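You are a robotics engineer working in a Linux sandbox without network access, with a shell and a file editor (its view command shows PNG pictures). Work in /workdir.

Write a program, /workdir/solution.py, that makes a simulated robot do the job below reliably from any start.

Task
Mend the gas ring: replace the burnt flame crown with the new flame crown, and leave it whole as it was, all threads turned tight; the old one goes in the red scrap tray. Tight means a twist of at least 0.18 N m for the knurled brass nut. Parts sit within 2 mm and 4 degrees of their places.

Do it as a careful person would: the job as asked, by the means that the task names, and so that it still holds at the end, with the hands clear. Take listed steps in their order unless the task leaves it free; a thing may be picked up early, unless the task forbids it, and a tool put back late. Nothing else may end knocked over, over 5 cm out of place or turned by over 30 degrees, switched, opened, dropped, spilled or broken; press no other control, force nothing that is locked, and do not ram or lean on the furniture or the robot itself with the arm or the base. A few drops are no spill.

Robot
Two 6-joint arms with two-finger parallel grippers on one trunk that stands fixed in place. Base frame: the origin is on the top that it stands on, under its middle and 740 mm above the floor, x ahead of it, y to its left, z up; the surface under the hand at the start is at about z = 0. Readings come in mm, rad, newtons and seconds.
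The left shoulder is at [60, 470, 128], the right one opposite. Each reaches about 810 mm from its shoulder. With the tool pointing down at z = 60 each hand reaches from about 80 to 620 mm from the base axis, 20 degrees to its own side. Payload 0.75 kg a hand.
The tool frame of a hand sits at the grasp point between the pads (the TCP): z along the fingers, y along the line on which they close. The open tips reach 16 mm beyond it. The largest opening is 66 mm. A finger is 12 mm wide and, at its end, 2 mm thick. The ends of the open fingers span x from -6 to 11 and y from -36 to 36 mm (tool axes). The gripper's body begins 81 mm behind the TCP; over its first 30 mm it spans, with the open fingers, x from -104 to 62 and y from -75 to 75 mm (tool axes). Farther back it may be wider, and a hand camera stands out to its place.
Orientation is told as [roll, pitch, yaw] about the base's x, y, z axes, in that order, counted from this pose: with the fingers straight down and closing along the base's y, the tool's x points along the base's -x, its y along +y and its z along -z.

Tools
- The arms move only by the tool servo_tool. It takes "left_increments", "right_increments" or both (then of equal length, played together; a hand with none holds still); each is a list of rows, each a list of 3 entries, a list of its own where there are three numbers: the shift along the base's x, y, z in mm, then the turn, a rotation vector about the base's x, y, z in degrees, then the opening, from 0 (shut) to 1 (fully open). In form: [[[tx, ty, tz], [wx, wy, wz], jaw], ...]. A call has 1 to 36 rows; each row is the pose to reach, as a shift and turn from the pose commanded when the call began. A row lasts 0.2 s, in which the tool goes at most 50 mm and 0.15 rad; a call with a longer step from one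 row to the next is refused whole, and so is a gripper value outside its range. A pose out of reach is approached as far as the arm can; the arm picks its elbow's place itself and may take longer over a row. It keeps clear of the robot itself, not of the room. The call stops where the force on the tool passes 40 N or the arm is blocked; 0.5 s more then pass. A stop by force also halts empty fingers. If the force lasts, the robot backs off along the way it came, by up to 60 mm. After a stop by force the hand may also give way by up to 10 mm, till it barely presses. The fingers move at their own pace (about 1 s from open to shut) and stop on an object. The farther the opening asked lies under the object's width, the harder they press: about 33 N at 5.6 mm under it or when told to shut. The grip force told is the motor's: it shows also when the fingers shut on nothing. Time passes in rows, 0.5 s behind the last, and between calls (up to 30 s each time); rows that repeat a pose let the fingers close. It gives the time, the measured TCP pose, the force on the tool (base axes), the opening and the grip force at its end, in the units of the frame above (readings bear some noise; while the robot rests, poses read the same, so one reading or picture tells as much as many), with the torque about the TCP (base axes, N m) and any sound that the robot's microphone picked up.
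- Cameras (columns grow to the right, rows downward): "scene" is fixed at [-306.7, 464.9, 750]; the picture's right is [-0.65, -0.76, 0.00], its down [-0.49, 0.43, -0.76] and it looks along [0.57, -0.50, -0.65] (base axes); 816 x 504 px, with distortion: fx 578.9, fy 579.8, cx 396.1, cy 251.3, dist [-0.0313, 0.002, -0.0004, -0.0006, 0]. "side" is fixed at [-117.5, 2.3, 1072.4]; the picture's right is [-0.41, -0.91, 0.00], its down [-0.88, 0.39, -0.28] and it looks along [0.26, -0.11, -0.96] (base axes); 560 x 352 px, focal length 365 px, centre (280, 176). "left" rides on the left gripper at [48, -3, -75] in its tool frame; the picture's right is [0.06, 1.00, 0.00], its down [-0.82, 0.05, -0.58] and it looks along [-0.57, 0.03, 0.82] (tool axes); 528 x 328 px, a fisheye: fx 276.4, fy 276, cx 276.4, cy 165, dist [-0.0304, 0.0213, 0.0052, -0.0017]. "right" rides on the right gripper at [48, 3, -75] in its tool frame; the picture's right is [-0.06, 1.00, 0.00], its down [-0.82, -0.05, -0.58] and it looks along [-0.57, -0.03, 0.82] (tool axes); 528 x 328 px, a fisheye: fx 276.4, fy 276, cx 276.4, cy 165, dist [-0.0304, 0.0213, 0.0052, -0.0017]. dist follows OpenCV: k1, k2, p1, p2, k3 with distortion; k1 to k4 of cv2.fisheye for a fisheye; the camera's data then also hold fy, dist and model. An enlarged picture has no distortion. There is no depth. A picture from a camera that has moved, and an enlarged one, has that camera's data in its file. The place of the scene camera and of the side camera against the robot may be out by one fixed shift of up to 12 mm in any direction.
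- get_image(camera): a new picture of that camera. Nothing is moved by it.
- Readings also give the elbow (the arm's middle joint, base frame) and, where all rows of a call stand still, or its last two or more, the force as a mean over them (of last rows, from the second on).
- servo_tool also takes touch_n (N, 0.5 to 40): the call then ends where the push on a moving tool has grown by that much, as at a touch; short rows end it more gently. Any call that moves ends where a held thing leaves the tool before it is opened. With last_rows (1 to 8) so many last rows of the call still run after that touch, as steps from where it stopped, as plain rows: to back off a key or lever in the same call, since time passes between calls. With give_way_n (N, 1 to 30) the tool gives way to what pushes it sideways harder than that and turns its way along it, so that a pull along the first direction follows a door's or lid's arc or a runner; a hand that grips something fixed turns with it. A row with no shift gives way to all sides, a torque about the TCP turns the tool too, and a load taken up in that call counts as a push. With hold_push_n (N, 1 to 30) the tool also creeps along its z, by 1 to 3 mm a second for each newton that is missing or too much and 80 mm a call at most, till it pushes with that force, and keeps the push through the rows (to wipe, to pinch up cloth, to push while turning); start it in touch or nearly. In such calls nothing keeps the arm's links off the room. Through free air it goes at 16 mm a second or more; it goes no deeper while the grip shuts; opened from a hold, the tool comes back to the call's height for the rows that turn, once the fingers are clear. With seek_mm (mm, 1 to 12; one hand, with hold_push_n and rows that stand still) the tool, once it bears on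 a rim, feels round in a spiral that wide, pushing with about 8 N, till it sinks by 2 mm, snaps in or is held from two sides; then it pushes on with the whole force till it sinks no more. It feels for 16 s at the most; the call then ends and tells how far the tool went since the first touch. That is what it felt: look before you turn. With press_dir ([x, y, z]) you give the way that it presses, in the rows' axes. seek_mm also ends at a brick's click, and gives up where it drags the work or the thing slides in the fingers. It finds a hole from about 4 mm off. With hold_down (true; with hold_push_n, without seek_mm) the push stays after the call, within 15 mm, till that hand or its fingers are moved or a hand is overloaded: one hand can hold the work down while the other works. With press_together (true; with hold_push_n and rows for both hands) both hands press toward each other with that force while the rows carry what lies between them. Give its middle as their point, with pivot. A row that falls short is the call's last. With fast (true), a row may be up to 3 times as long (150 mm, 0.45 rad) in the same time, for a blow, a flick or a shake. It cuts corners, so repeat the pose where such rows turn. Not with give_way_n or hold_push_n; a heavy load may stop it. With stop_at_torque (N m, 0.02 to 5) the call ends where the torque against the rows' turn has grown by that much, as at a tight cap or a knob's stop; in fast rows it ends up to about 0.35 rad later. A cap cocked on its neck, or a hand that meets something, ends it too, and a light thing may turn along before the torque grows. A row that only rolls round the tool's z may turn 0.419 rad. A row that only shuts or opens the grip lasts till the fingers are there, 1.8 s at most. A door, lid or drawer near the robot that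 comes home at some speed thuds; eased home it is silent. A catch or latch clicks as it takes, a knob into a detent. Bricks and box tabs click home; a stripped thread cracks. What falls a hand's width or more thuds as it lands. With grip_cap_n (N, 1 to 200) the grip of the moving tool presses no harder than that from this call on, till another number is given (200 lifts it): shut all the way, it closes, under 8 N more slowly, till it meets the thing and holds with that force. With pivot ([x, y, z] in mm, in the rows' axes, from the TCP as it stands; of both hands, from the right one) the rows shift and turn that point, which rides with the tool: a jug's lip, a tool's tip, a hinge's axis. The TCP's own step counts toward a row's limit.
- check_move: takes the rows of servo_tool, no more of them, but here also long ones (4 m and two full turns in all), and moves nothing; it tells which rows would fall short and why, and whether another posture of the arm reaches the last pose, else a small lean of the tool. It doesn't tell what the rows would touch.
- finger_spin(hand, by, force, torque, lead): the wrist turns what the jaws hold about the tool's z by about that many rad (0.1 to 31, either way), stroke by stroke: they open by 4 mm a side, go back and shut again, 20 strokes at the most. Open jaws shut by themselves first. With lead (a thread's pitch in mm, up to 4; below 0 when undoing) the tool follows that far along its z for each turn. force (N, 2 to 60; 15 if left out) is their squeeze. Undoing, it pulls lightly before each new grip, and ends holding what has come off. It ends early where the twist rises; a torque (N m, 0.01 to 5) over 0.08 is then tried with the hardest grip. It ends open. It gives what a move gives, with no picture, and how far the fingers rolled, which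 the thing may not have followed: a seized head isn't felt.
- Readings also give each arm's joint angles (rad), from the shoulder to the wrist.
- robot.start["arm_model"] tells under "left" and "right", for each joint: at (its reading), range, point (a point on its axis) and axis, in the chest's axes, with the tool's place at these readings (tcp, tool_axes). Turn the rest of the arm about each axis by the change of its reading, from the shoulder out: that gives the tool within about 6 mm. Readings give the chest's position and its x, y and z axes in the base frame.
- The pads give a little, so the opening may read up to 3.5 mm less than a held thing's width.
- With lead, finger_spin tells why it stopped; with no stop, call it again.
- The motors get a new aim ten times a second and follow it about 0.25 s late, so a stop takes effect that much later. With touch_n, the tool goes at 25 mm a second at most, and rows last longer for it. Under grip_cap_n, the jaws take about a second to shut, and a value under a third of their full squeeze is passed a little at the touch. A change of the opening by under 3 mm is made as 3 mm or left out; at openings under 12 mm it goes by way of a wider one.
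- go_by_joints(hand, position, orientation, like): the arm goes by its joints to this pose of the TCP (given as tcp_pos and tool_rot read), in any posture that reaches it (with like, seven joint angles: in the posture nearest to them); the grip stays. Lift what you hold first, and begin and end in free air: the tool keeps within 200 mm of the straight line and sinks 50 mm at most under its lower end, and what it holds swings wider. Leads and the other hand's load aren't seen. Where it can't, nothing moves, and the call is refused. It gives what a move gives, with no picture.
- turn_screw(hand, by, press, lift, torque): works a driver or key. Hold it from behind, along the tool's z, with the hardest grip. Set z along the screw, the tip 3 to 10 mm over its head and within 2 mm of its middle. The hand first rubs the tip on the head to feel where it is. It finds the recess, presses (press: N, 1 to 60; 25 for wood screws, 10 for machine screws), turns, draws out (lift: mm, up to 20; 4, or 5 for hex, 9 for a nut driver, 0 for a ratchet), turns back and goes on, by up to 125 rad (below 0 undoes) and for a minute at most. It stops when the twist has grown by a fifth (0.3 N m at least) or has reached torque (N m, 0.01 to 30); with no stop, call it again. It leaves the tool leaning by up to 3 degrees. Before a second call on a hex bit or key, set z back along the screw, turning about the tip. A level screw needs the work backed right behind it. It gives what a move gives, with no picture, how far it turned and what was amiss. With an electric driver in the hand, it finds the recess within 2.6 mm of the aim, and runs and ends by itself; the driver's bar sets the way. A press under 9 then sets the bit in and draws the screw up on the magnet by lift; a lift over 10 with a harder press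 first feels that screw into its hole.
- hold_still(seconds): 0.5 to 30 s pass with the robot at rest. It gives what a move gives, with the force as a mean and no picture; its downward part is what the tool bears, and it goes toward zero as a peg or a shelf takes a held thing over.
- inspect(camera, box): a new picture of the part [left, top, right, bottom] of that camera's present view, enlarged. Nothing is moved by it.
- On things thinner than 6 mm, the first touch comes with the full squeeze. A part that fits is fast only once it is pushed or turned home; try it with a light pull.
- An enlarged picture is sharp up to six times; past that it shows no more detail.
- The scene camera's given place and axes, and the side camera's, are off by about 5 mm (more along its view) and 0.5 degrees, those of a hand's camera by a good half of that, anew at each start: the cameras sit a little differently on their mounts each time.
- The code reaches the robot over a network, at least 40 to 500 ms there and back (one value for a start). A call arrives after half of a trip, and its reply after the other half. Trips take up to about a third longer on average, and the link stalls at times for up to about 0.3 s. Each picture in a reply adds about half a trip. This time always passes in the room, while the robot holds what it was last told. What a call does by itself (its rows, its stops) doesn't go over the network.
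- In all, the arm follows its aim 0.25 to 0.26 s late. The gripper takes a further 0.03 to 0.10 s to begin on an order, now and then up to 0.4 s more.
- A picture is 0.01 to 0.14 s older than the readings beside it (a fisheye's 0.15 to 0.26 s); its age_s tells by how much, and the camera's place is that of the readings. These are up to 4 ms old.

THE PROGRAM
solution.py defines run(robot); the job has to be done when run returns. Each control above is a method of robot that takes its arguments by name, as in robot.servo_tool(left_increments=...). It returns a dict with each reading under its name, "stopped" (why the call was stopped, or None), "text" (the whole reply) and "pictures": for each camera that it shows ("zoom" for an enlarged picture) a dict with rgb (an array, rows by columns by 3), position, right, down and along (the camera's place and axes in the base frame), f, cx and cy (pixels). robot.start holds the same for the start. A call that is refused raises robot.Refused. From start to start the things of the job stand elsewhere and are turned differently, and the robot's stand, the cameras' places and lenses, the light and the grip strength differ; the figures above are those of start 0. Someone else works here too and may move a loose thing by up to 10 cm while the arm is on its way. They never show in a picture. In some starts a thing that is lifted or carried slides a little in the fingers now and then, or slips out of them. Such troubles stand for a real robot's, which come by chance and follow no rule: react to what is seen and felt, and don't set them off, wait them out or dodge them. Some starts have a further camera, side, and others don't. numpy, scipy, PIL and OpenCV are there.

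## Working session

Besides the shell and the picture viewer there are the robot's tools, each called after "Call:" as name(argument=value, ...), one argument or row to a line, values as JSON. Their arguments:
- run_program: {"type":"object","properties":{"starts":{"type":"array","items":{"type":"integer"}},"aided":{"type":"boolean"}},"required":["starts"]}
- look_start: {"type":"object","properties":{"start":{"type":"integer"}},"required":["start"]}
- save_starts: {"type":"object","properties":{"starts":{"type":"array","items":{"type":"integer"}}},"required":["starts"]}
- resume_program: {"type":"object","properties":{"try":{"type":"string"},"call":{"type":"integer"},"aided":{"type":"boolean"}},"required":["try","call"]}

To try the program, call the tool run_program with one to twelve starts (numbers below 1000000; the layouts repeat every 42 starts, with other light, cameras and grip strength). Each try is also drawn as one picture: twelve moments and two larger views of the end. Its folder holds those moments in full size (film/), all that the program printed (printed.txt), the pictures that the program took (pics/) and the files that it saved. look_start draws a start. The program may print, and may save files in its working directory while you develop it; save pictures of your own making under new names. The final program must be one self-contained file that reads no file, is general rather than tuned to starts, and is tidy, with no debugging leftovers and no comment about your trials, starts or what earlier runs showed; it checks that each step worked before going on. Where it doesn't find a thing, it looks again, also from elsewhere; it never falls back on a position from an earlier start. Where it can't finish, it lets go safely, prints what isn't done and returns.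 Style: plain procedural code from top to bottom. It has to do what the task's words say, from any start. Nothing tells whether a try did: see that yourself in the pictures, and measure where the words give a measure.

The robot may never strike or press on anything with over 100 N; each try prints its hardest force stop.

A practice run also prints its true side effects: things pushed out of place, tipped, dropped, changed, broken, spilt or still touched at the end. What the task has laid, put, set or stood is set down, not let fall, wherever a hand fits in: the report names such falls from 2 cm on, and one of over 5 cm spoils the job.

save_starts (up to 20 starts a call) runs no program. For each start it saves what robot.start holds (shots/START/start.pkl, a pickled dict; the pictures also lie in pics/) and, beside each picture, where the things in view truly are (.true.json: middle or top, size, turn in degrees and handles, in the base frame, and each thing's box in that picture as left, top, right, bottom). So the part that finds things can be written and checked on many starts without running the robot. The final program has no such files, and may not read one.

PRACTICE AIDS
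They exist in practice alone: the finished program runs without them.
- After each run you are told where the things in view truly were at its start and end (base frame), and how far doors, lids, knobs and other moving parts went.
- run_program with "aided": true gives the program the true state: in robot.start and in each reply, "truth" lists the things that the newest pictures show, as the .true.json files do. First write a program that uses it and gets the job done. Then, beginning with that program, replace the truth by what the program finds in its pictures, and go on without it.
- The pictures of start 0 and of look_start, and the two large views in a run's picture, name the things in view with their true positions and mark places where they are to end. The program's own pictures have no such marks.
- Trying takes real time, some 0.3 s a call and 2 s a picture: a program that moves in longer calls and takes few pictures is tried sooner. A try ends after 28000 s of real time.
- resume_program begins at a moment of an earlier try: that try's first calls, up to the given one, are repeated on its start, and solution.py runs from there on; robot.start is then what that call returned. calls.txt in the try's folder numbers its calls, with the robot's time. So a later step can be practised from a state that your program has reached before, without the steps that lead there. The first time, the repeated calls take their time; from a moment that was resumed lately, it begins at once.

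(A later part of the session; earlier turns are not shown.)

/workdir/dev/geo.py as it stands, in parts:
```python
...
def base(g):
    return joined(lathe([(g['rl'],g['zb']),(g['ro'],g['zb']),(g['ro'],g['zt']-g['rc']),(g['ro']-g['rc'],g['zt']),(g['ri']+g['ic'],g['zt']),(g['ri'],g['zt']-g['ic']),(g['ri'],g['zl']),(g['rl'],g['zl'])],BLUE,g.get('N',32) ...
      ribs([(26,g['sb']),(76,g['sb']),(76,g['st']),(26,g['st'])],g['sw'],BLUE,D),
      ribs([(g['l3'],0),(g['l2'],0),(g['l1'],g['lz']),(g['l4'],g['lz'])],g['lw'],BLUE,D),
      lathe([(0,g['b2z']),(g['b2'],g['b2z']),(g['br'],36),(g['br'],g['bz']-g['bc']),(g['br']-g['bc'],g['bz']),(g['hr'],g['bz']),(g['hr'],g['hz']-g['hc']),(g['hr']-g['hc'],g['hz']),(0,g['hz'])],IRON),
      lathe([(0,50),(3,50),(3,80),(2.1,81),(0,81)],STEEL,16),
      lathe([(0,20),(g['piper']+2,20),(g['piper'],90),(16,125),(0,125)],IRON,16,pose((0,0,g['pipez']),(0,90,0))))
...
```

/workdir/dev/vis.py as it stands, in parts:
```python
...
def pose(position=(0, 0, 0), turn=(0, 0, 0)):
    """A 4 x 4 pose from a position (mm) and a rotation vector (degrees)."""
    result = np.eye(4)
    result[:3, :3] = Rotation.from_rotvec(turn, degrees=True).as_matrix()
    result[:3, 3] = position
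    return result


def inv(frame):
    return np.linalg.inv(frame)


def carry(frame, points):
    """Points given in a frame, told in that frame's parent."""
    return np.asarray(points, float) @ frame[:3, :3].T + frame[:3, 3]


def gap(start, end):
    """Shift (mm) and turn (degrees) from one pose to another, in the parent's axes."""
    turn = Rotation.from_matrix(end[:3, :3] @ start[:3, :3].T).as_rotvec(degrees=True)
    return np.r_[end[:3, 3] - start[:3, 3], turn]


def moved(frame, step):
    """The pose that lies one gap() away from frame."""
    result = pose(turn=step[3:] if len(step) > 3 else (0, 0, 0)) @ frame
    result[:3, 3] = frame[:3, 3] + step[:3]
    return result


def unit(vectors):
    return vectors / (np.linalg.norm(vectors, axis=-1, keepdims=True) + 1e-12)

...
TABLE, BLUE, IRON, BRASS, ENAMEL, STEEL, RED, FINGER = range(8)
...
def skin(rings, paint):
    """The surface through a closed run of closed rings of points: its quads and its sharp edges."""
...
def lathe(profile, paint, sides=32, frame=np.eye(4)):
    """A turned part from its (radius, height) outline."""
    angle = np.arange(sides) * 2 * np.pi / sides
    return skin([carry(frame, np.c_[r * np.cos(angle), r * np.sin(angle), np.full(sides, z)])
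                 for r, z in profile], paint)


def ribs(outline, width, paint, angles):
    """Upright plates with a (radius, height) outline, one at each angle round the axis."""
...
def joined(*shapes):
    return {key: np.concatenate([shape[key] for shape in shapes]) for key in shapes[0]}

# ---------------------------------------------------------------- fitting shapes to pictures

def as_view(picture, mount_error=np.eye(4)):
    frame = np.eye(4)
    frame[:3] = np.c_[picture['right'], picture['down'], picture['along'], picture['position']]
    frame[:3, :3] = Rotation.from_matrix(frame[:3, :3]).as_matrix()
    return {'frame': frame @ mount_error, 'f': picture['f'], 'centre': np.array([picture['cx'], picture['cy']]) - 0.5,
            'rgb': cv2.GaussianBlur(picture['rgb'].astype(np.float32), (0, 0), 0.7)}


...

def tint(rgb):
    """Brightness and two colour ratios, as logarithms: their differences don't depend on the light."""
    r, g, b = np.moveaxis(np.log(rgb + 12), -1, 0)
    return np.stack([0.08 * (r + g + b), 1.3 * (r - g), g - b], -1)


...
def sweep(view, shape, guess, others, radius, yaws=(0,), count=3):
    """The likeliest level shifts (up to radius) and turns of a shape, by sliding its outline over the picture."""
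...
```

```bash
cd /workdir; python3 - <<'E'
s=open('dev/vis.py').read()
old=s[s.index("def as_view"):s.index("def tint")]
new='''def as_view(picture):
    """A picture with its camera: pose, focal lengths, centre, and the lens as a table of ideal and bent radii."""
    frame = pose(picture['position'])
    frame[:3, :3] = Rotation.from_matrix(np.c_[picture['right'], picture['down'], picture['along']]).as_matrix()
    fisheye = picture.get('model') == 'fisheye'
    ideal = np.tan(np.linspace(1e-6, 1.5, 500))
    bent = np.arctan(ideal) if fisheye else ideal
    bent = bent * np.polyval(np.r_[1, picture.get('dist', [])[:4 if fisheye else 2]][::-1], bent ** 2)
    return {'frame': frame, 'ideal': ideal, 'bent': bent,
            'f': np.array([picture['f'], picture.get('fy', picture['f'])]),
            'centre': np.array([picture['cx'], picture['cy']]) - 0.5,
            'rgb': cv2.GaussianBlur(picture['rgb'].astype(np.float32), (0, 0), 0.7)}


def project(view, points):
    local = carry(inv(view['frame']), points)
    flat = local[..., :2] / np.maximum(local[..., 2:], 1)
    radius = np.linalg.norm(flat, axis=-1, keepdims=True)
    return view['centre'] + view['f'] * flat * np.interp(radius, view['ideal'], view['bent'] / view['ideal'])


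def rays(view, pixels):
    flat = (np.asarray(pixels, float) - view['centre']) / view['f']
    radius = np.linalg.norm(flat, axis=-1, keepdims=True)
    ahead = np.interp(radius, view['bent'], view['bent'] / view['ideal'])
    return unit(np.concatenate([flat, ahead], -1) @ view['frame'][:3, :3].T)


'''
s=s.replace(old,new)
shapes='''

def placed(shape, frame):
    spin = frame[:3, :3].T
    return {'quads': carry(frame, shape['quads']), 'normals': shape['normals'] @ spin, 'paint': shape['paint'],
            'edges': np.concatenate([carry(frame, shape['edges'][:, :2]), shape['edges'][:, 2:] @ spin], 1)}
'''
i=s.index("\n# ---------------------------------------------------------------- fitting")
open('dev/p1.py','w').write(s[:i]+shapes)
open('dev/p3.py','w').write(s[i:])
E
cat > dev/p2.py <<'E'


def base_shape():
    """The casting, with its origin on the table under the stud and x along the gas pipe."""
    between = QUARTERS + 45
    return joined(
        lathe([(66.2, 42), (81.5, 42), (83.3, 60.7), (81.9, 62.1), (77.5, 62.1), (76, 60), (76, 56), (66.2, 56)], BLUE, 36),
        ribs([(26, 27.3), (76, 27.3), (76, 40.2), (26, 40.2)], 9.9, BLUE, between),
        ribs([(94.8, 0), (111.8, 0), (83.9, 49.7), (72.4, 49.7)], 17.4, BLUE, between),
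        lathe([(0, 20), (29.7, 20), (31.9, 36), (31.9, 46), (19.5, 46), (19.5, 50.5), (18, 52), (0, 52)], IRON),
        lathe([(0, 50), (3, 50), (3, 80), (2.1, 81), (0, 81)], STEEL, 16),
        lathe([(0, 20), (11.4, 20), (9.4, 90), (0, 90)], IRON, 16, pose((0, 0, 26.6), (0, 90, 0))))


def support_shape():
    return joined(lathe([(66.2, 0), (75, 0), (75, 7.5), (74.5, 8), (66.7, 8), (66.2, 7.5)], IRON, 36),
                  ribs([(21.1, 28.4), (60.4, 22.2), (60.4, 38), (21.1, 38)], 5.7, IRON, QUARTERS),
                  ribs([(64.2, 8), (73.6, 8), (73.6, 34), (69.6, 38), (60.4, 38), (60.4, 22.2)], 5.7, IRON, QUARTERS))


def crown_shape(paint):
    return joined(lathe([(21.6, 0), (28, 0), (28, 8.9), (21.6, 8.9)], paint),
                  ribs([(21.6, 8.9), (28, 8.9), (28, 14), (21.6, 14)], 4.3, paint, np.arange(24) * 15))


def tray_shape():
    angle = np.radians(QUARTERS[:, None] + [0, 30, 60, 90]).ravel()
    corners = np.repeat([(55, 40), (-55, 40), (-55, -40), (55, -40)], 4, 0)
    return skin([np.c_[scale * (corners + r * np.c_[np.cos(angle), np.sin(angle)]), np.full(16, z)]
                 for scale, r, z in ((0, 0, 0), (1, 10, 0), (1, 10, 25), (1, 7.7, 25), (1, 7.7, 4), (0, 0, 4))], RED)


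def finger_shape(width):
    """Both fingers in the tool frame. Only the edges that reach the tips are kept for fitting."""
    sections = [(16, 2, 2, 1, 1), (16, -2.6, 7.5, -0.1, 1.5), (-25, -17.4, 15.5, 4.1, 20.1),
                (-25.1, -21, 21, 2, 42), (-60, -21, 21, 2, 42), (-60, 0, 0, 22, 22)]
    rings = np.array([[(x0, y0, z), (x1, y0, z), (x1, y1, z), (x0, y1, z)] for z, x0, x1, y0, y1 in sections])
    shape = joined(*[skin((rings + [0.4, width / 2, 0]) * [1, side, 1], FINGER) for side in (-1, 1)])
    shape['edges'] = shape['edges'][shape['edges'][:, :2, 2].max(1) > 0]
    return shape


QUARTERS = np.arange(4) * 90
SHAPE = {'base': base_shape(), 'old crown': crown_shape(IRON), 'new crown': crown_shape(BRASS),
         'cap': lathe([(3.6, 0), (30, 0), (30, 7.2), (28.2, 9), (3.6, 9)], ENAMEL),
         'nut': lathe([(0, 0), (12.4, 0), (12.4, 13), (0, 13)], BRASS),
         'support': support_shape(), 'tray': tray_shape()}
SEAT = {'base': 0, 'old crown': 46, 'new crown': 46, 'cap': 60, 'nut': 69, 'support': 56}
WIDTH = {'old crown': 56, 'new crown': 56, 'cap': 60, 'nut': 25.5, 'support': 5.7}
E
cat > dev/p4.py <<'E'

# ---------------------------------------------------------------- moving the arms

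DOWN = np.diag([-1.0, 1, -1, 1])
CARRY_HEIGHT = 140
FULL_OPENING = 66


def call(job, control, **arguments):
    job['reading'] = getattr(job['robot'], control)(**arguments)


def shoulder(job, hand):
    return job['shoulder'][hand]


def polar(job, hand, frame):
    """Distance (mm) and bearing (degrees) of a pose from the arm's upright axis."""
    x, y = frame[:2, 3] - job['shoulder'][hand][:2]
    return np.hypot(x, y), np.degrees(np.arctan2(y, x))


def tool_pose(job, hand):
    """The tool's reading, corrected by what the hand's camera has shown of its height and tilt."""
    frame = pose(job['reading'][hand + '_tcp_pos'])
    frame[:3, :3] = Rotation.from_euler('xyz', job['reading'][hand + '_tool_rot']).as_matrix()
    swing = pose(turn=(0, 0, polar(job, hand, frame)[1]))
    return moved(frame @ DOWN, carry(swing, job['trim'][hand]).ravel())


def at_height(frame, height):
    return moved(frame, (0, 0, height - frame[2, 3]))


def servo(job, hand, steps, **options):
    """Play a list of gap() steps, each counted from the present command."""
    rows = [[[float(x) for x in step[:3]], [float(x) for x in step[3:]], job['jaw'][hand]] for step in steps]
    call(job, 'servo_tool', **{hand + '_increments': rows}, **options)


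def set_jaw(job, hand, width):
    job['jaw'][hand] = min(width / FULL_OPENING, 1.0)
    servo(job, hand, np.zeros((3, 6)))


def glide(job, hand, target):
    """One move to the target, on an arc round the arm's axis and without winding the wrist up."""
    start = tool_pose(job, hand)
    ends = []
    for frame in (start, target):
        distance, bearing = polar(job, hand, frame)
        ends.append(np.r_[distance, bearing, frame[2, 3], gap(DOWN, pose(turn=(0, 0, -bearing)) @ frame)[3:]])
    change = ends[1] - ends[0]
    length = np.linalg.norm(change[:3] * [1, np.radians(max(ends[0][0], ends[1][0])), 1])
    count = int(max(length / 25, (abs(change[1]) + np.linalg.norm(change[3:])) / 8)) + 1
    path = [pose(job['shoulder'][hand] * [1, 1, 0], (0, 0, p[1])) @ pose((p[0], 0, p[2]), p[3:]) @ DOWN
            for p in np.linspace(*ends, count + 1)]
    for k in range(0, count, 30):
        servo(job, hand, [gap(path[k], frame) for frame in path[k + 1:k + 31]])
        if job['reading']['stopped']:
            return


def settle(job, hand, target, within):
    """Take up the joints' give and friction till the tool reads within so many mm of the target."""
    for _ in range(25):
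        error = gap(tool_pose(job, hand), target)
        if np.linalg.norm(error * [1, 1, 0.5, 0.5, 0.5, 0.3]) < within:
            return
        glide(job, hand, target)


def travel(job, hand, target):
    """Rise, cross above everything on the table, and come down to the target."""
    start = tool_pose(job, hand)
    if start[2, 3] < CARRY_HEIGHT - 10:
        settle(job, hand, at_height(start, CARRY_HEIGHT), 5)
    glide(job, hand, at_height(target, max(target[2, 3], CARRY_HEIGHT)))
    settle(job, hand, target, 5)


def upright(job, hand, position, roll=0):
    """The tool pointing down at a position, rolled by so much from the arm's own bearing."""
    return pose(position, (0, 0, polar(job, hand, pose(position))[1] + roll)) @ DOWN


def park(job, hand):
    x, y, _ = job['shoulder'][hand]
    travel(job, hand, upright(job, hand, (x + 200, y - 110 * np.sign(y), 250)))

# ---------------------------------------------------------------- looking

CLOSE_BOX = [176, 0, 376, 200]


def take_view(job, camera, box=None):
    robot = job['robot']
    reply = robot.inspect(camera=camera, box=box) if box else robot.get_image(camera=camera)
    view = as_view(reply['pictures']['zoom' if box else camera])
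    if camera in job['mount']:
        view['frame'] = tool_pose(job, camera) @ job['mount'][camera]
    return view


def find_mount(job, hand):
    """Work out where the camera sits on the hand from how it sees the fingers."""
    view = take_view(job, hand, [126, 0, 426, 300])
    view['frame'] = inv(tool_pose(job, hand)) @ view['frame']
    view['rgb'] = np.repeat(view['rgb'].max(2, keepdims=True), 3, 2)
    fingers = finger_shape(job['reading'][hand + '_width'])
    frame, share, _ = max((fit([view], fingers, np.eye(4), [], [4, 4, 4, 0.3, 0.3, 0.3], (24, 12, 6, 4), pose((x, y, 2)))
                           for x in (-6, 0, 6) for y in (-3, 3)), key=lambda result: result[1])
    job['mount'][hand] = inv(frame) @ view['frame']


def stack_shape(job, without=None):
    """The base with the parts that are on it."""
    return joined(*[placed(SHAPE[name], pose((0, 0, SEAT[name]))) for name in job['stack'] if name != without])


def trim_arm(job, hand, frame, height):
    """A thing that stands upright at a known height shows the arm's error. Returns the correction of what was seen."""
    before = tool_pose(job, hand)
    tilt = np.degrees(np.cross(frame[:3, 2], (0, 0, 1)))
    rise = height - (moved(before, np.r_[0, 0, 0, tilt]) @ inv(before) @ frame)[2, 3]
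    job['trim'][hand] += carry(pose(turn=(0, 0, -polar(job, hand, before)[1])), [(0, 0, rise), tilt])
    return tool_pose(job, hand) @ inv(before)


def observe(job, hand, name, radius=0):
    """Look with a hand's camera at a thing, and at what the hand holds."""
    views = [take_view(job, hand), take_view(job, hand, CLOSE_BOX)]
    tool = tool_pose(job, hand)
    others = [(finger_shape(job['reading'][hand + '_width']), tool)]
    held = job['held'][hand]
    if held:
        frame, share, _ = fit(views, SHAPE[held], tool @ job['grip'][hand], others, [2, 2, 2, 2, 2, 2])
        job['grip'][hand] = inv(tool) @ frame
        others.append((SHAPE[held], frame))
    if name is None:
        return True
    body = 'base' if name in job['stack'] else name
    shape = stack_shape(job) if body == 'base' else SHAPE[name]
    guess = job['pose'][body]
    starts = sweep(views[0], shape, guess, others, radius, (-5, 0, 5)) if radius else [guess]
    frame, share, _ = max((fit(views, shape, start, others, [10, 10, 10, 3, 3, 5], (20, 10, 6, 4)) for start in starts),
                          key=lambda result: result[1])
    found = {body: frame}
    if name != body:
        found[name] = fit(views, SHAPE[name], frame @ pose((0, 0, SEAT[name])), others + [(stack_shape(job, name), frame)],
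                          [1, 1, 0.01, 0.01, 0.01, 2], (8, 4))[0]
    correction = trim_arm(job, hand, frame, 0)
    job['pose'].update({key: correction @ value for key, value in found.items()})
    return share > 0.5

# ---------------------------------------------------------------- picking and placing

def yaw_of(frame):
    return np.degrees(np.arctan2(frame[1, 0], frame[0, 0]))


def grip_pose(job, hand, name):
    """Where the tool has to be to take a thing."""
    frame = job['pose'][name]
    if name == 'support':
        options = [frame @ pose(turn=(0, 0, angle)) @ pose((33, 0, 36)) @ DOWN for angle in QUARTERS]
        def awkward(tool):
            distance, bearing = polar(job, hand, tool)
            return abs((yaw_of(tool @ DOWN) - bearing + 180) % 360 - 180) + 5 * max(distance - 530, 0)
        return min(options, key=awkward)
    tool = upright(job, hand, frame[:3, 3] + [0, 0, 18])
    return tool if name == 'nut' else tool @ pose((-2, 0, 0))


def reach_round(job, hand, name):
    """Bring the open fingers round a thing, looking again on the way down."""
    job['jaw'][hand] = 1.0
    travel(job, hand, at_height(grip_pose(job, hand, name), CARRY_HEIGHT))
    observe(job, hand, name, 40)
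    settle(job, hand, moved(grip_pose(job, hand, name), (0, 0, 26)), 2)
    observe(job, hand, name)
    set_jaw(job, hand, WIDTH[name] + 14)
    settle(job, hand, moved(grip_pose(job, hand, name), (0, 0, 18)), 0.8)
    glide(job, hand, moved(grip_pose(job, hand, name), (0, 0, 6)))
    settle(job, hand, grip_pose(job, hand, name), 0.5)
    observe(job, hand, name)
    settle(job, hand, grip_pose(job, hand, name), 0.5)


def take_hold(job, hand, name):
    set_jaw(job, hand, 0)
    job['held'][hand] = name
    job['grip'][hand] = inv(tool_pose(job, hand)) @ job['pose'][name]
    if name in job['stack']:
        job['stack'].remove(name)


def pick(job, hand, name):
    reach_round(job, hand, name)
    take_hold(job, hand, name)
    for _ in range(8):
        servo(job, hand, [[0, 0, 3, 0, 0, 0]])
    settle(job, hand, at_height(tool_pose(job, hand), CARRY_HEIGHT), 4)


def sink(job, hand, floor):
    """Lower the tool in short steps till it bears on something. Returns whether it did."""
    forces = []
    while tool_pose(job, hand)[2, 3] > floor and len(forces) < 30:
        forces.append(job['reading'][hand + '_wrist_force'][2])
        servo(job, hand, [[0, 0, -2, 0, 0, 0]] * 3)
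        if job['reading'][hand + '_wrist_force'][2] > max(forces[0], 2) + 5:
            return True
    return False


def let_go(job, hand):
    name = job['held'][hand]
    job['pose'][name] = tool_pose(job, hand) @ job['grip'][hand]
    servo(job, hand, [[0, 0, 3, 0, 0, 0]])
    set_jaw(job, hand, WIDTH[name] + 14)
    job['held'][hand] = None
    settle(job, hand, moved(tool_pose(job, hand), (0, 0, 35)), 4)
    set_jaw(job, hand, FULL_OPENING)


def carry_pose(job, hand, position):
    """The tool pose that has the held thing upright at a position, with the wrist at rest."""
    grip = job['grip'][hand]
    yaw = yaw_of(upright(job, hand, position) @ grip)
    return pose(position, (0, 0, yaw)) @ inv(grip)


def set_down(job, hand, position):
    name = job['held'][hand]
    travel(job, hand, moved(carry_pose(job, hand, position), (0, 0, 40)))
    observe(job, hand, None)
    target = carry_pose(job, hand, position)
    settle(job, hand, moved(target, (0, 0, 12)), 3)
    sink(job, hand, target[2, 3] - 15)
    let_go(job, hand)


def seat_pose(job, hand):
    """The tool pose that has the held part in its place on the base."""
    name = job['held'][hand]
    seat = job['pose']['base'] @ pose((0, 0, SEAT[name]))
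    turn = yaw_of(inv(seat) @ upright(job, hand, seat[:3, 3]) @ job['grip'][hand])
    turn = {'support': 0, 'new crown': 15 * np.round(turn / 15)}.get(name, turn)
    return seat @ pose(turn=(0, 0, turn)) @ inv(job['grip'][hand])


def put_on(job, hand):
    name = job['held'][hand]
    entry = {'support': 6, 'new crown': 8, 'cap': 21, 'nut': 12}[name]
    travel(job, hand, at_height(seat_pose(job, hand), CARRY_HEIGHT))
    observe(job, hand, 'base', 40)
    settle(job, hand, moved(seat_pose(job, hand), (0, 0, entry + 16)), 1.5)
    observe(job, hand, 'base')
    settle(job, hand, moved(seat_pose(job, hand), (0, 0, entry + 6)), 0.8)
    observe(job, hand, 'base')
    settle(job, hand, moved(seat_pose(job, hand), (0, 0, entry + 3)), 0.4)
    sink(job, hand, seat_pose(job, hand)[2, 3] - 5)
    observe(job, hand, 'base')


def mend(job):
    for hand in ('left', 'right'):
        park(job, hand)
        find_mount(job, hand)
    hand = min(('left', 'right'), key=lambda side: polar(job, side, job['pose']['base'])[0])
    side = np.sign(job['shoulder'][hand][1])
    pick(job, hand, 'support')
    observe(job, hand, 'base')
    set_down(job, hand, np.array([90, 245 * side, 0]))
    observe(job, hand, 'support', 20)
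    reach_round(job, hand, 'nut')
    for _ in range(2):
        call(job, 'finger_spin', hand=hand, by=-12, force=30, lead=-1)
        print(job['reading']['text'])
        observe(job, hand, 'base')


def run(robot):
    hands = ('left', 'right')
    chest = np.array(robot.start['chest position'])
    job = {'robot': robot, 'reading': robot.start, 'mount': {}, 'pose': {}, 'grip': {},
           'shoulder': {hand: chest + robot.start['arm_model'][hand]['point'][1] for hand in hands},
           'trim': {hand: np.zeros((2, 3)) for hand in hands},
           'jaw': dict.fromkeys(hands, 1.0), 'held': dict.fromkeys(hands),
           'stack': ['base', 'old crown', 'cap', 'nut', 'support']}
    mend(job)
E
cat > dev/debug.py <<'E'

# ======== debug wrapper
import pickle, traceback, copy, time
np.set_printoptions(precision=2, suppress=True, linewidth=200)
_NAMES = {'pan support': 'support', 'new flame crown': 'new crown', 'burnt flame crown': 'old crown', 'enamel burner cap': 'cap',
          'knurled brass nut': 'nut', 'red scrap tray': 'tray', 'cast iron gas ring': 'ring', 'leaflet': 'leaflet'}
_D = {'log': [], 'n': 0, 'job': None, 'truth': {}, 'depth': 0, 'out': open('trace.txt', 'w'), 'views': 0}
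def _say(*a): print('%4d' % _D['n'], ' ' * _D['depth'], *a, file=_D['out'], flush=True)
def _state(job): return copy.deepcopy({k: v for k, v in job.items() if k not in ('robot', 'reading', 'bare')})
def _note(r):
    for t in r.get('truth') or []:
        if t['name'] in _NAMES and 'centre' in t:
            v = (t['centre'][:2], t['foot_top_z'], t['yaw'], t['tilt'])
            if _D['truth'].get(_NAMES[t['name']]) != v: _say('   TRUE', _NAMES[t['name']], v)
            _D['truth'][_NAMES[t['name']]] = v
class _Spy:
    def __init__(s, robot): s._r = robot; s.start = robot.start; s.Refused = robot.Refused
    def __getattr__(s, k):
        def f(**a):
            r = getattr(s._r, k)(**a); _D['n'] += 1; _note(r)
            _D['log'].append(('call', _D['n'], k, a, {x: y for x, y in r.items() if x not in ('pictures', 'truth')}))
            if r.get('stopped'): _say('STOPPED', k, r['stopped'])
            for l in r['text'].split('\n'):
                if 'sound' in l.lower() or 'heard' in l.lower(): _say('SOUND', l[:200])
            if k == 'finger_spin': _say('SPIN', a, [l for l in r['text'].split('\n') if not l.startswith(('left_', 'right_', 'chest'))])
            for p in (r.get('pictures') or {}).values():
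                q = dict(p); q['rgb'] = cv2.imencode('.jpg', p['rgb'], [cv2.IMWRITE_JPEG_QUALITY, 97, cv2.IMWRITE_JPEG_SAMPLING_FACTOR, 0x111111])[1]; _D['pic'] = q
            return r
        return f
def _short(x):
    if isinstance(x, np.ndarray): return str(np.round(x[:3, 3] if x.shape == (4, 4) else x, 1)) if x.size <= 16 else '..'
    if isinstance(x, (list, tuple)): return '[' + ','.join(_short(y) for y in x[:6]) + ']'
    return '' if isinstance(x, dict) else ('%.2f' % x if isinstance(x, float) else str(x))
def _trace(name):
    if name not in globals(): return
    inner = globals()[name]
    def outer(*a, **k):
        _say(name, *[_short(x) for x in a]); _D['depth'] += 1
        _D['log'].append(('enter', _D['n'], name, [_short(x) for x in a], _state(_D['job'])))
        try: r = inner(*a, **k)
        finally: _D['depth'] -= 1
        if r is not None: _say('=', name, _short(r))
        return r
    globals()[name] = outer
_take_view = take_view
def take_view(job, camera, box=None):
    v = _take_view(job, camera, box); v['id'] = _D['n']
    _D['log'].append(('view', _D['n'], camera, _D['pic'], v['frame'].copy(), _state(job), dict(_D['truth']),
                      {h: (tool_pose(job, h), job['reading'][h + '_width']) for h in ('left', 'right')}))
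    return v
def _which(shape):
    for k, s in SHAPE.items():
        if s is shape: return k
    return 'fingers' if shape['paint'][0] == FINGER else 'stack'
_fit = fit
def fit(views, shape, guess, others, *a, **k):
    r = _fit(views, shape, guess, others, *a, **k); w = _which(shape); up = pose((0, 0, 70 if w == 'stack' else 0))
    _say('  fit', w, 'q %.2f n %d' % r[1:3], 'at', (r[0] @ up)[:3, 3], 'yaw %.1f' % yaw_of(r[0]), 'moved', gap(guess @ up, r[0] @ up))
    _D['log'].append(('fit', _D['n'], w, [v.get('id') for v in views], guess, r, [(_which(s), f) for s, f in others], list(_D['job']['stack'])))
    return r
_trim_arm = trim_arm
def trim_arm(job, hand, *a):
    r = _trim_arm(job, hand, *a); _say('  trim', job['trim'][hand].ravel()[2:5]); return r
_settle = settle
def settle(job, hand, target, within, *a, **k):
    n = _D['n']; r = _settle(job, hand, target, within, *a, **k)
    _say('settle', _short(target), within, 'calls', _D['n'] - n, 'left', gap(tool_pose(job, hand), target), 'F', np.array(job['reading'][hand + '_wrist_force']))
    return r
_set_jaw = set_jaw
def set_jaw(job, hand, width, *a, **k):
    t = tool_pose(job, hand); r = _set_jaw(job, hand, width, *a, **k)
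    _say('jaw', width, '->', job['reading'][hand + '_width'], job['reading'][hand + '_grasp_force'], 'shift', gap(t, tool_pose(job, hand))); return r
for _n in 'park find_mount observe reach_round pick sink let_go set_down put_on search free_spot unscrew screw_on lift seated survey spot transfer'.split(): _trace(_n)
_mend = mend
def mend(job):
    _D['job'] = job; _note(job['reading'])
    if SEED_TRUTH:
        for k, n in (('base', 'support'), ('new crown', 'new crown'), ('tray', 'tray')):
            if n in _D['truth']: job['pose'][k] = pose(_D['truth'][n][0] + [0], (0, 0, _D['truth'][n][2]))
    return (globals().get('script') or _mend)(job)
_run = run
def run(robot):
    _D['log'].append(('start', 0, {x: y for x, y in robot.start.items() if x != 'pictures'}))
    try: _run(_Spy(robot))
    except Exception: traceback.print_exc(); _say(traceback.format_exc())
    finally: pickle.dump(_D['log'], open('log.pkl', 'wb')); print('calls', _D['n'], 'cpu %.0f' % time.process_time())
SEED_TRUTH = True
E
cat > dev/build.sh <<'E'
#!/bin/bash
cd /workdir; cat dev/p1.py dev/p2.py dev/p3.py dev/p4.py > dev/prog.py
cat dev/prog.py "$@" > solution.py; python3 -c "
import ast;ast.parse(open('solution.py').read())"; wc -l dev/prog.py
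E
chmod +x dev/build.sh; dev/build.sh dev/debug.py; cd dev; python3 -c "
import prog; print({k:(len(v['quads']),len(v['edges'])) for k,v in prog.SHAPE.items()}); print(prog.finger_shape(60)['edges'].shape)"
```

```text
599 dev/prog.py
{'base': (720, 1012), 'old crown': (416, 480), 'new crown': (416, 480), 'cap': (160, 256), 'nut': (96, 96), 'support': (336, 480), 'tray': (80, 96)}
(16, 4, 3)
```

Call:
run_program(
  starts=[0,3,9],
  aided=true,
)

```text
start 0: the program ran to its end; ended at 6 s after 4 calls; force stops 0; side effects: none; picture: runs/010_start0/film.png
truly, at the start (base frame, mm): cast iron gas ring middle [268.0, -57.0, 41.0], turned -117.0 degrees; new flame crown middle [196.0, 329.0, 7.0], turned 173.0 degrees; enamel burner cap middle [287.0, -21.0, 65.0], turned -117.0 degrees; pan support middle [287.0, -21.0, 75.0], turned -117.0 degrees; knurled brass nut middle [287.0, -21.0, 76.0], turned -117.0 degrees; burnt flame crown middle [287.0, -21.0, 53.0], turned -117.0 degrees; scrap top [304.0, -487.0, 4.0], turned -72.0 degrees; leaflet middle [534.0, -191.0, 133.0], turned -88.0 degrees; red scrap tray middle [304.0, -487.0, 13.0], turned -72.0 degrees
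truly, at the end (base frame, mm): cast iron gas ring middle [268.0, -57.0, 41.0], turned -117.0 degrees; new flame crown middle [196.0, 329.0, 7.0], turned 173.0 degrees; enamel burner cap middle [287.0, -21.0, 65.0], turned -117.0 degrees; pan support middle [287.0, -21.0, 75.0], turned -117.0 degrees; knurled brass nut middle [287.0, -21.0, 76.0], turned -117.0 degrees; burnt flame crown middle [287.0, -21.0, 53.0], turned -117.0 degrees; scrap top [304.0, -487.0, 4.0], turned -72.0 degrees; short mould end middle [360.0, 482.0, 35.0], turned 0.0 degrees; red scrap tray middle [304.0, -487.0, 13.0], turned -72.0 degrees; short mould end middle [360.0, 538.0, 35.0], turned 0.0 degrees; draining block middle [360.0, 510.0, 10.0], turned -90.0 degrees; leaflet middle [534.0, -191.0, 133.0], turned -88.0 degrees
Traceback (most recent call last):
  File "solution.py", line 683, in run
    try: _run(_Spy(robot))
         ~~~~^^^^^^^^^^^^^
  File "solution.py", line 599, in run
    mend(job)
    ~~~~^^^^^
  File "solution.py", line 679, in mend
    return (globals().get('script') or _mend)(job)
           ~~~~~~~~~~~~~~~~~~~~~~~~~~~~~~~~~~^^^^^
  File "solution.py", line 580, in mend
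    pick(job, hand, 'support')
    ~~~~^^^^^^^^^^^^^^^^^^^^^^
  File "solution.py", line 639, in outer
    try: r = inner(*a, **k)
             ~~~~~^^^^^^^^^
  File "solution.py", line 506, in pick
    reach_round(job, hand, name)
    ~~~~~~~~~~~^^^^^^^^^^^^^^^^^
  File "solution.py", line 639, in outer
    try: r = inner(*a, **k)
             ~~~~~^^^^^^^^^
  File "solution.py", line 485, in reach_round
    travel(job, hand, at_height(grip_pose(job, hand, name), CARRY_HEIGHT))
                                ~~~~~~~~~^^^^^^^^^^^^^^^^^
  File "solution.py", line 471, in grip_pose
    frame = job['pose'][name]
            ~~~~~~~~~~~^^^^^^
KeyError: 'support'
calls 4 cpu 1

start 3: the program ran to its end; ended at 8 s after 4 calls; force stops 0; side effects: none; picture: runs/010_start3/film.png
truly, at the start (base frame, mm): cast iron gas ring middle [284.0, 66.0, 41.0], turned -62.0 degrees; new flame crown middle [213.0, 369.0, 7.0], turned -106.0 degrees; enamel burner cap middle [265.0, 102.0, 65.0], turned -62.0 degrees; pan support middle [265.0, 102.0, 75.0], turned -62.0 degrees; knurled brass nut middle [265.0, 102.0, 76.0], turned -62.0 degrees; burnt flame crown middle [265.0, 102.0, 53.0], turned -62.0 degrees; scrap top [461.0, -372.0, 4.0], turned -63.0 degrees; leaflet middle [574.0, 25.0, 133.0], turned -87.0 degrees; red scrap tray middle [461.0, -372.0, 13.0], turned -63.0 degrees
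truly, at the end (base frame, mm): cast iron gas ring middle [284.0, 66.0, 41.0], turned -62.0 degrees; new flame crown middle [213.0, 369.0, 7.0], turned -106.0 degrees; enamel burner cap middle [265.0, 102.0, 65.0], turned -62.0 degrees; pan support middle [265.0, 102.0, 75.0], turned -62.0 degrees; knurled brass nut middle [265.0, 102.0, 76.0], turned -62.0 degrees; burnt flame crown middle [265.0, 102.0, 53.0], turned -62.0 degrees; scrap top [461.0, -372.0, 4.0], turned -63.0 degrees; red scrap tray middle [461.0, -372.0, 13.0], turned -63.0 degrees; short mould end middle [360.0, 582.0, 35.0], turned 0.0 degrees; draining block middle [360.0, 610.0, 10.0], turned -90.0 degrees; short mould end middle [360.0, 638.0, 35.0], turned 0.0 degrees
Traceback (most recent call last):
  File "solution.py", line 683, in run
    try: _run(_Spy(robot))
         ~~~~^^^^^^^^^^^^^
  File "solution.py", line 599, in run
    mend(job)
    ~~~~^^^^^
  File "solution.py", line 679, in mend
    return (globals().get('script') or _mend)(job)
           ~~~~~~~~~~~~~~~~~~~~~~~~~~~~~~~~~~^^^^^
  File "solution.py", line 580, in mend
    pick(job, hand, 'support')
    ~~~~^^^^^^^^^^^^^^^^^^^^^^
  File "solution.py", line 639, in outer
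    try: r = inner(*a, **k)
             ~~~~~^^^^^^^^^
  File "solution.py", line 506, in pick
    reach_round(job, hand, name)
    ~~~~~~~~~~~^^^^^^^^^^^^^^^^^
  File "solution.py", line 639, in outer
    try: r = inner(*a, **k)
             ~~~~~^^^^^^^^^
  File "solution.py", line 485, in reach_round
    travel(job, hand, at_height(grip_pose(job, hand, name), CARRY_HEIGHT))
                                ~~~~~~~~~^^^^^^^^^^^^^^^^^
  File "solution.py", line 471, in grip_pose
    frame = job['pose'][name]
            ~~~~~~~~~~~^^^^^^
KeyError: 'support'
calls 4 cpu 1

start 9: the program ran to its end; ended at 7 s after 4 calls; force stops 0; side effects: none; picture: runs/010_start9/film.png
truly, at the start (base frame, mm): cast iron gas ring middle [239.0, -92.0, 41.0], turned -39.0 degrees; new flame crown middle [326.0, 252.0, 7.0], turned 57.0 degrees; enamel burner cap middle [208.0, -67.0, 65.0], turned -39.0 degrees; pan support middle [208.0, -67.0, 75.0], turned -39.0 degrees; knurled brass nut middle [208.0, -67.0, 76.0], turned -39.0 degrees; burnt flame crown middle [208.0, -67.0, 53.0], turned -39.0 degrees; scrap top [287.0, -430.0, 4.0], turned -54.0 degrees; red scrap tray middle [287.0, -430.0, 13.0], turned -54.0 degrees; leaflet middle [516.0, -34.0, 133.0], turned -89.0 degrees
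truly, at the end (base frame, mm): cast iron gas ring middle [239.0, -92.0, 41.0], turned -39.0 degrees; new flame crown middle [326.0, 252.0, 7.0], turned 57.0 degrees; enamel burner cap middle [208.0, -67.0, 65.0], turned -39.0 degrees; pan support middle [208.0, -67.0, 75.0], turned -39.0 degrees; knurled brass nut middle [208.0, -67.0, 76.0], turned -39.0 degrees; burnt flame crown middle [208.0, -67.0, 53.0], turned -39.0 degrees; scrap top [287.0, -430.0, 4.0], turned -54.0 degrees; red scrap tray middle [287.0, -430.0, 13.0], turned -54.0 degrees; short mould end middle [360.0, 582.0, 35.0], turned 0.0 degrees; draining block middle [360.0, 610.0, 10.0], turned -90.0 degrees; short mould end middle [360.0, 638.0, 35.0], turned 0.0 degrees; leaflet middle [516.0, -34.0, 133.0], turned -89.0 degrees
Traceback (most recent call last):
  File "solution.py", line 683, in run
    try: _run(_Spy(robot))
         ~~~~^^^^^^^^^^^^^
  File "solution.py", line 599, in run
    mend(job)
    ~~~~^^^^^
  File "solution.py", line 679, in mend
    return (globals().get('script') or _mend)(job)
           ~~~~~~~~~~~~~~~~~~~~~~~~~~~~~~~~~~^^^^^
  File "solution.py", line 580, in mend
    pick(job, hand, 'support')
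    ~~~~^^^^^^^^^^^^^^^^^^^^^^
  File "solution.py", line 639, in outer
    try: r = inner(*a, **k)
             ~~~~~^^^^^^^^^
  File "solution.py", line 506, in pick
    reach_round(job, hand, name)
    ~~~~~~~~~~~^^^^^^^^^^^^^^^^^
  File "solution.py", line 639, in outer
    try: r = inner(*a, **k)
             ~~~~~^^^^^^^^^
  File "solution.py", line 485, in reach_round
    travel(job, hand, at_height(grip_pose(job, hand, name), CARRY_HEIGHT))
                                ~~~~~~~~~^^^^^^^^^^^^^^^^^
  File "solution.py", line 471, in grip_pose
    frame = job['pose'][name]
            ~~~~~~~~~~~^^^^^^
KeyError: 'support'
calls 4 cpu 1
```

```bash
cd /workdir; python3 - <<'E'
s=open('dev/p4.py').read()
s=s.replace("""    found = {body: frame}
""","""    found = {part: frame @ pose((0, 0, SEAT[part])) for part in job['stack']} if body == 'base' else {name: frame}
""")
open('dev/p4.py','w').write(s)
s=open('dev/debug.py').read()
s=s.replace("""    return (globals().get('script')""","""        job['pose']['support'] = job['pose']['base'] @ pose((0, 0, 56))
    return (globals().get('script')""")
s=s.replace("except Exception: traceback.print_exc(); _say(traceback.format_exc())","except Exception: print(traceback.format_exc()[-300:]); _say(traceback.format_exc())")
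open('dev/debug.py','w').write(s)
E
dev/build.sh dev/debug.py
```

```text
599 dev/prog.py
```

Call:
run_program(
  starts=[0],
  aided=true,
)

```text
start 0: the program ran to its end; ended at 253 s after 160 calls; force stops 0; side effects: none; picture: runs/011_start0/film.png
truly, at the start (base frame, mm): cast iron gas ring middle [268.0, -57.0, 41.0], turned -117.0 degrees; new flame crown middle [196.0, 329.0, 7.0], turned 173.0 degrees; enamel burner cap middle [287.0, -21.0, 65.0], turned -117.0 degrees; pan support middle [287.0, -21.0, 75.0], turned -117.0 degrees; knurled brass nut middle [287.0, -21.0, 76.0], turned -117.0 degrees; burnt flame crown middle [287.0, -21.0, 53.0], turned -117.0 degrees; scrap top [304.0, -487.0, 4.0], turned -72.0 degrees; leaflet middle [534.0, -191.0, 133.0], turned -88.0 degrees; red scrap tray middle [304.0, -487.0, 13.0], turned -72.0 degrees
truly, at the end (base frame, mm): cast iron gas ring middle [267.0, -58.0, 41.0], turned -117.0 degrees; new flame crown middle [196.0, 329.0, 7.0], turned 173.0 degrees; enamel burner cap middle [286.0, -22.0, 65.0], turned 139.0 degrees; pan support middle [79.0, -233.0, 19.0], turned -101.0 degrees; knurled brass nut middle [285.0, -22.0, 76.0], turned -108.0 degrees; burnt flame crown middle [286.0, -22.0, 53.0], turned -80.0 degrees; scrap top [304.0, -487.0, 4.0], turned -72.0 degrees; short mould end middle [360.0, 482.0, 35.0], turned 0.0 degrees; leaflet middle [534.0, -191.0, 133.0], turned -88.0 degrees; short mould end middle [360.0, 538.0, 35.0], turned 0.0 degrees; draining block middle [360.0, 510.0, 10.0], turned -90.0 degrees
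time_s: 190.3
left_tcp_pos: [257.3, 362.1, 256.4]
left_tool_rot: [-0.023, -0.003, -0.499]
left_wrist_force: [0.7, -1.1, 0.3]
left_mean force: [0.08, -0.06, 0.08]
left_moment: [0.0, -0.01, 0.0]
left_width: 65.9
left_grasp_force: 0.0
left_joint angles: [0.482, -0.44, 0.0, 1.906, 0.023, 1.674, -0.017]
left_elbow: [-6.1, 504.0, 425.0]
right_tcp_pos: [291.8, -31.0, 77.5]
right_tool_rot: [-0.028, -0.04, -2.159]
right_wrist_force: [1.6, 1.8, 0.4]
right_mean force: [0.95, 1.82, 0.46]
right_moment: [-0.07, 0.0, 0.0]
right_width: 65.9
right_grasp_force: 0.0
right_joint angles: [1.072, 0.571, 0.0, 1.239, 0.033, 1.367, -3.06]
right_elbow: [161.1, -283.9, 348.2]
chest position: [-0.1, 0.2, 127.9]
chest axes: [[1.0, 0.0, 0.0], [0.0, 1.0, 0.0], [0.0, 0.0, 1.0]]
fingers rolled: -1.972
strokes: 4
time_s: 252.5
left_tcp_pos: [257.3, 362.2, 256.4]
left_tool_rot: [-0.023, -0.003, -0.499]
left_wrist_force: [0.3, -0.9, -0.2]
left_mean force: [-0.16, 0.07, 0.09]
left_moment: [0.0, 0.01, 0.01]
left_width: 65.9
left_grasp_force: 0.0
left_joint angles: [0.482, -0.44, 0.0, 1.906, 0.023, 1.674, -0.017]
left_elbow: [-6.1, 504.0, 425.0]
right_tcp_pos: [293.5, -30.9, 75.1]
right_tool_rot: [-0.016, -0.036, -2.451]
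right_wrist_force: [-0.7, 0.2, 0.5]
right_mean force: [-0.24, -0.21, 0.12]
right_moment: [-0.04, -0.02, 0.0]
right_width: 65.9
right_grasp_force: 0.1
right_joint angles: [1.072, 0.571, 0.0, 1.25, 0.028, 1.349, -2.768]
right_elbow: [161.9, -283.8, 347.7]
chest position: [-0.1, 0.2, 127.9]
chest axes: [[1.0, 0.0, 0.0], [0.0, 1.0, 0.0], [0.0, 0.0, 1.0]]
fingers rolled: -2.81
strokes: 4
calls 160 cpu 5
```

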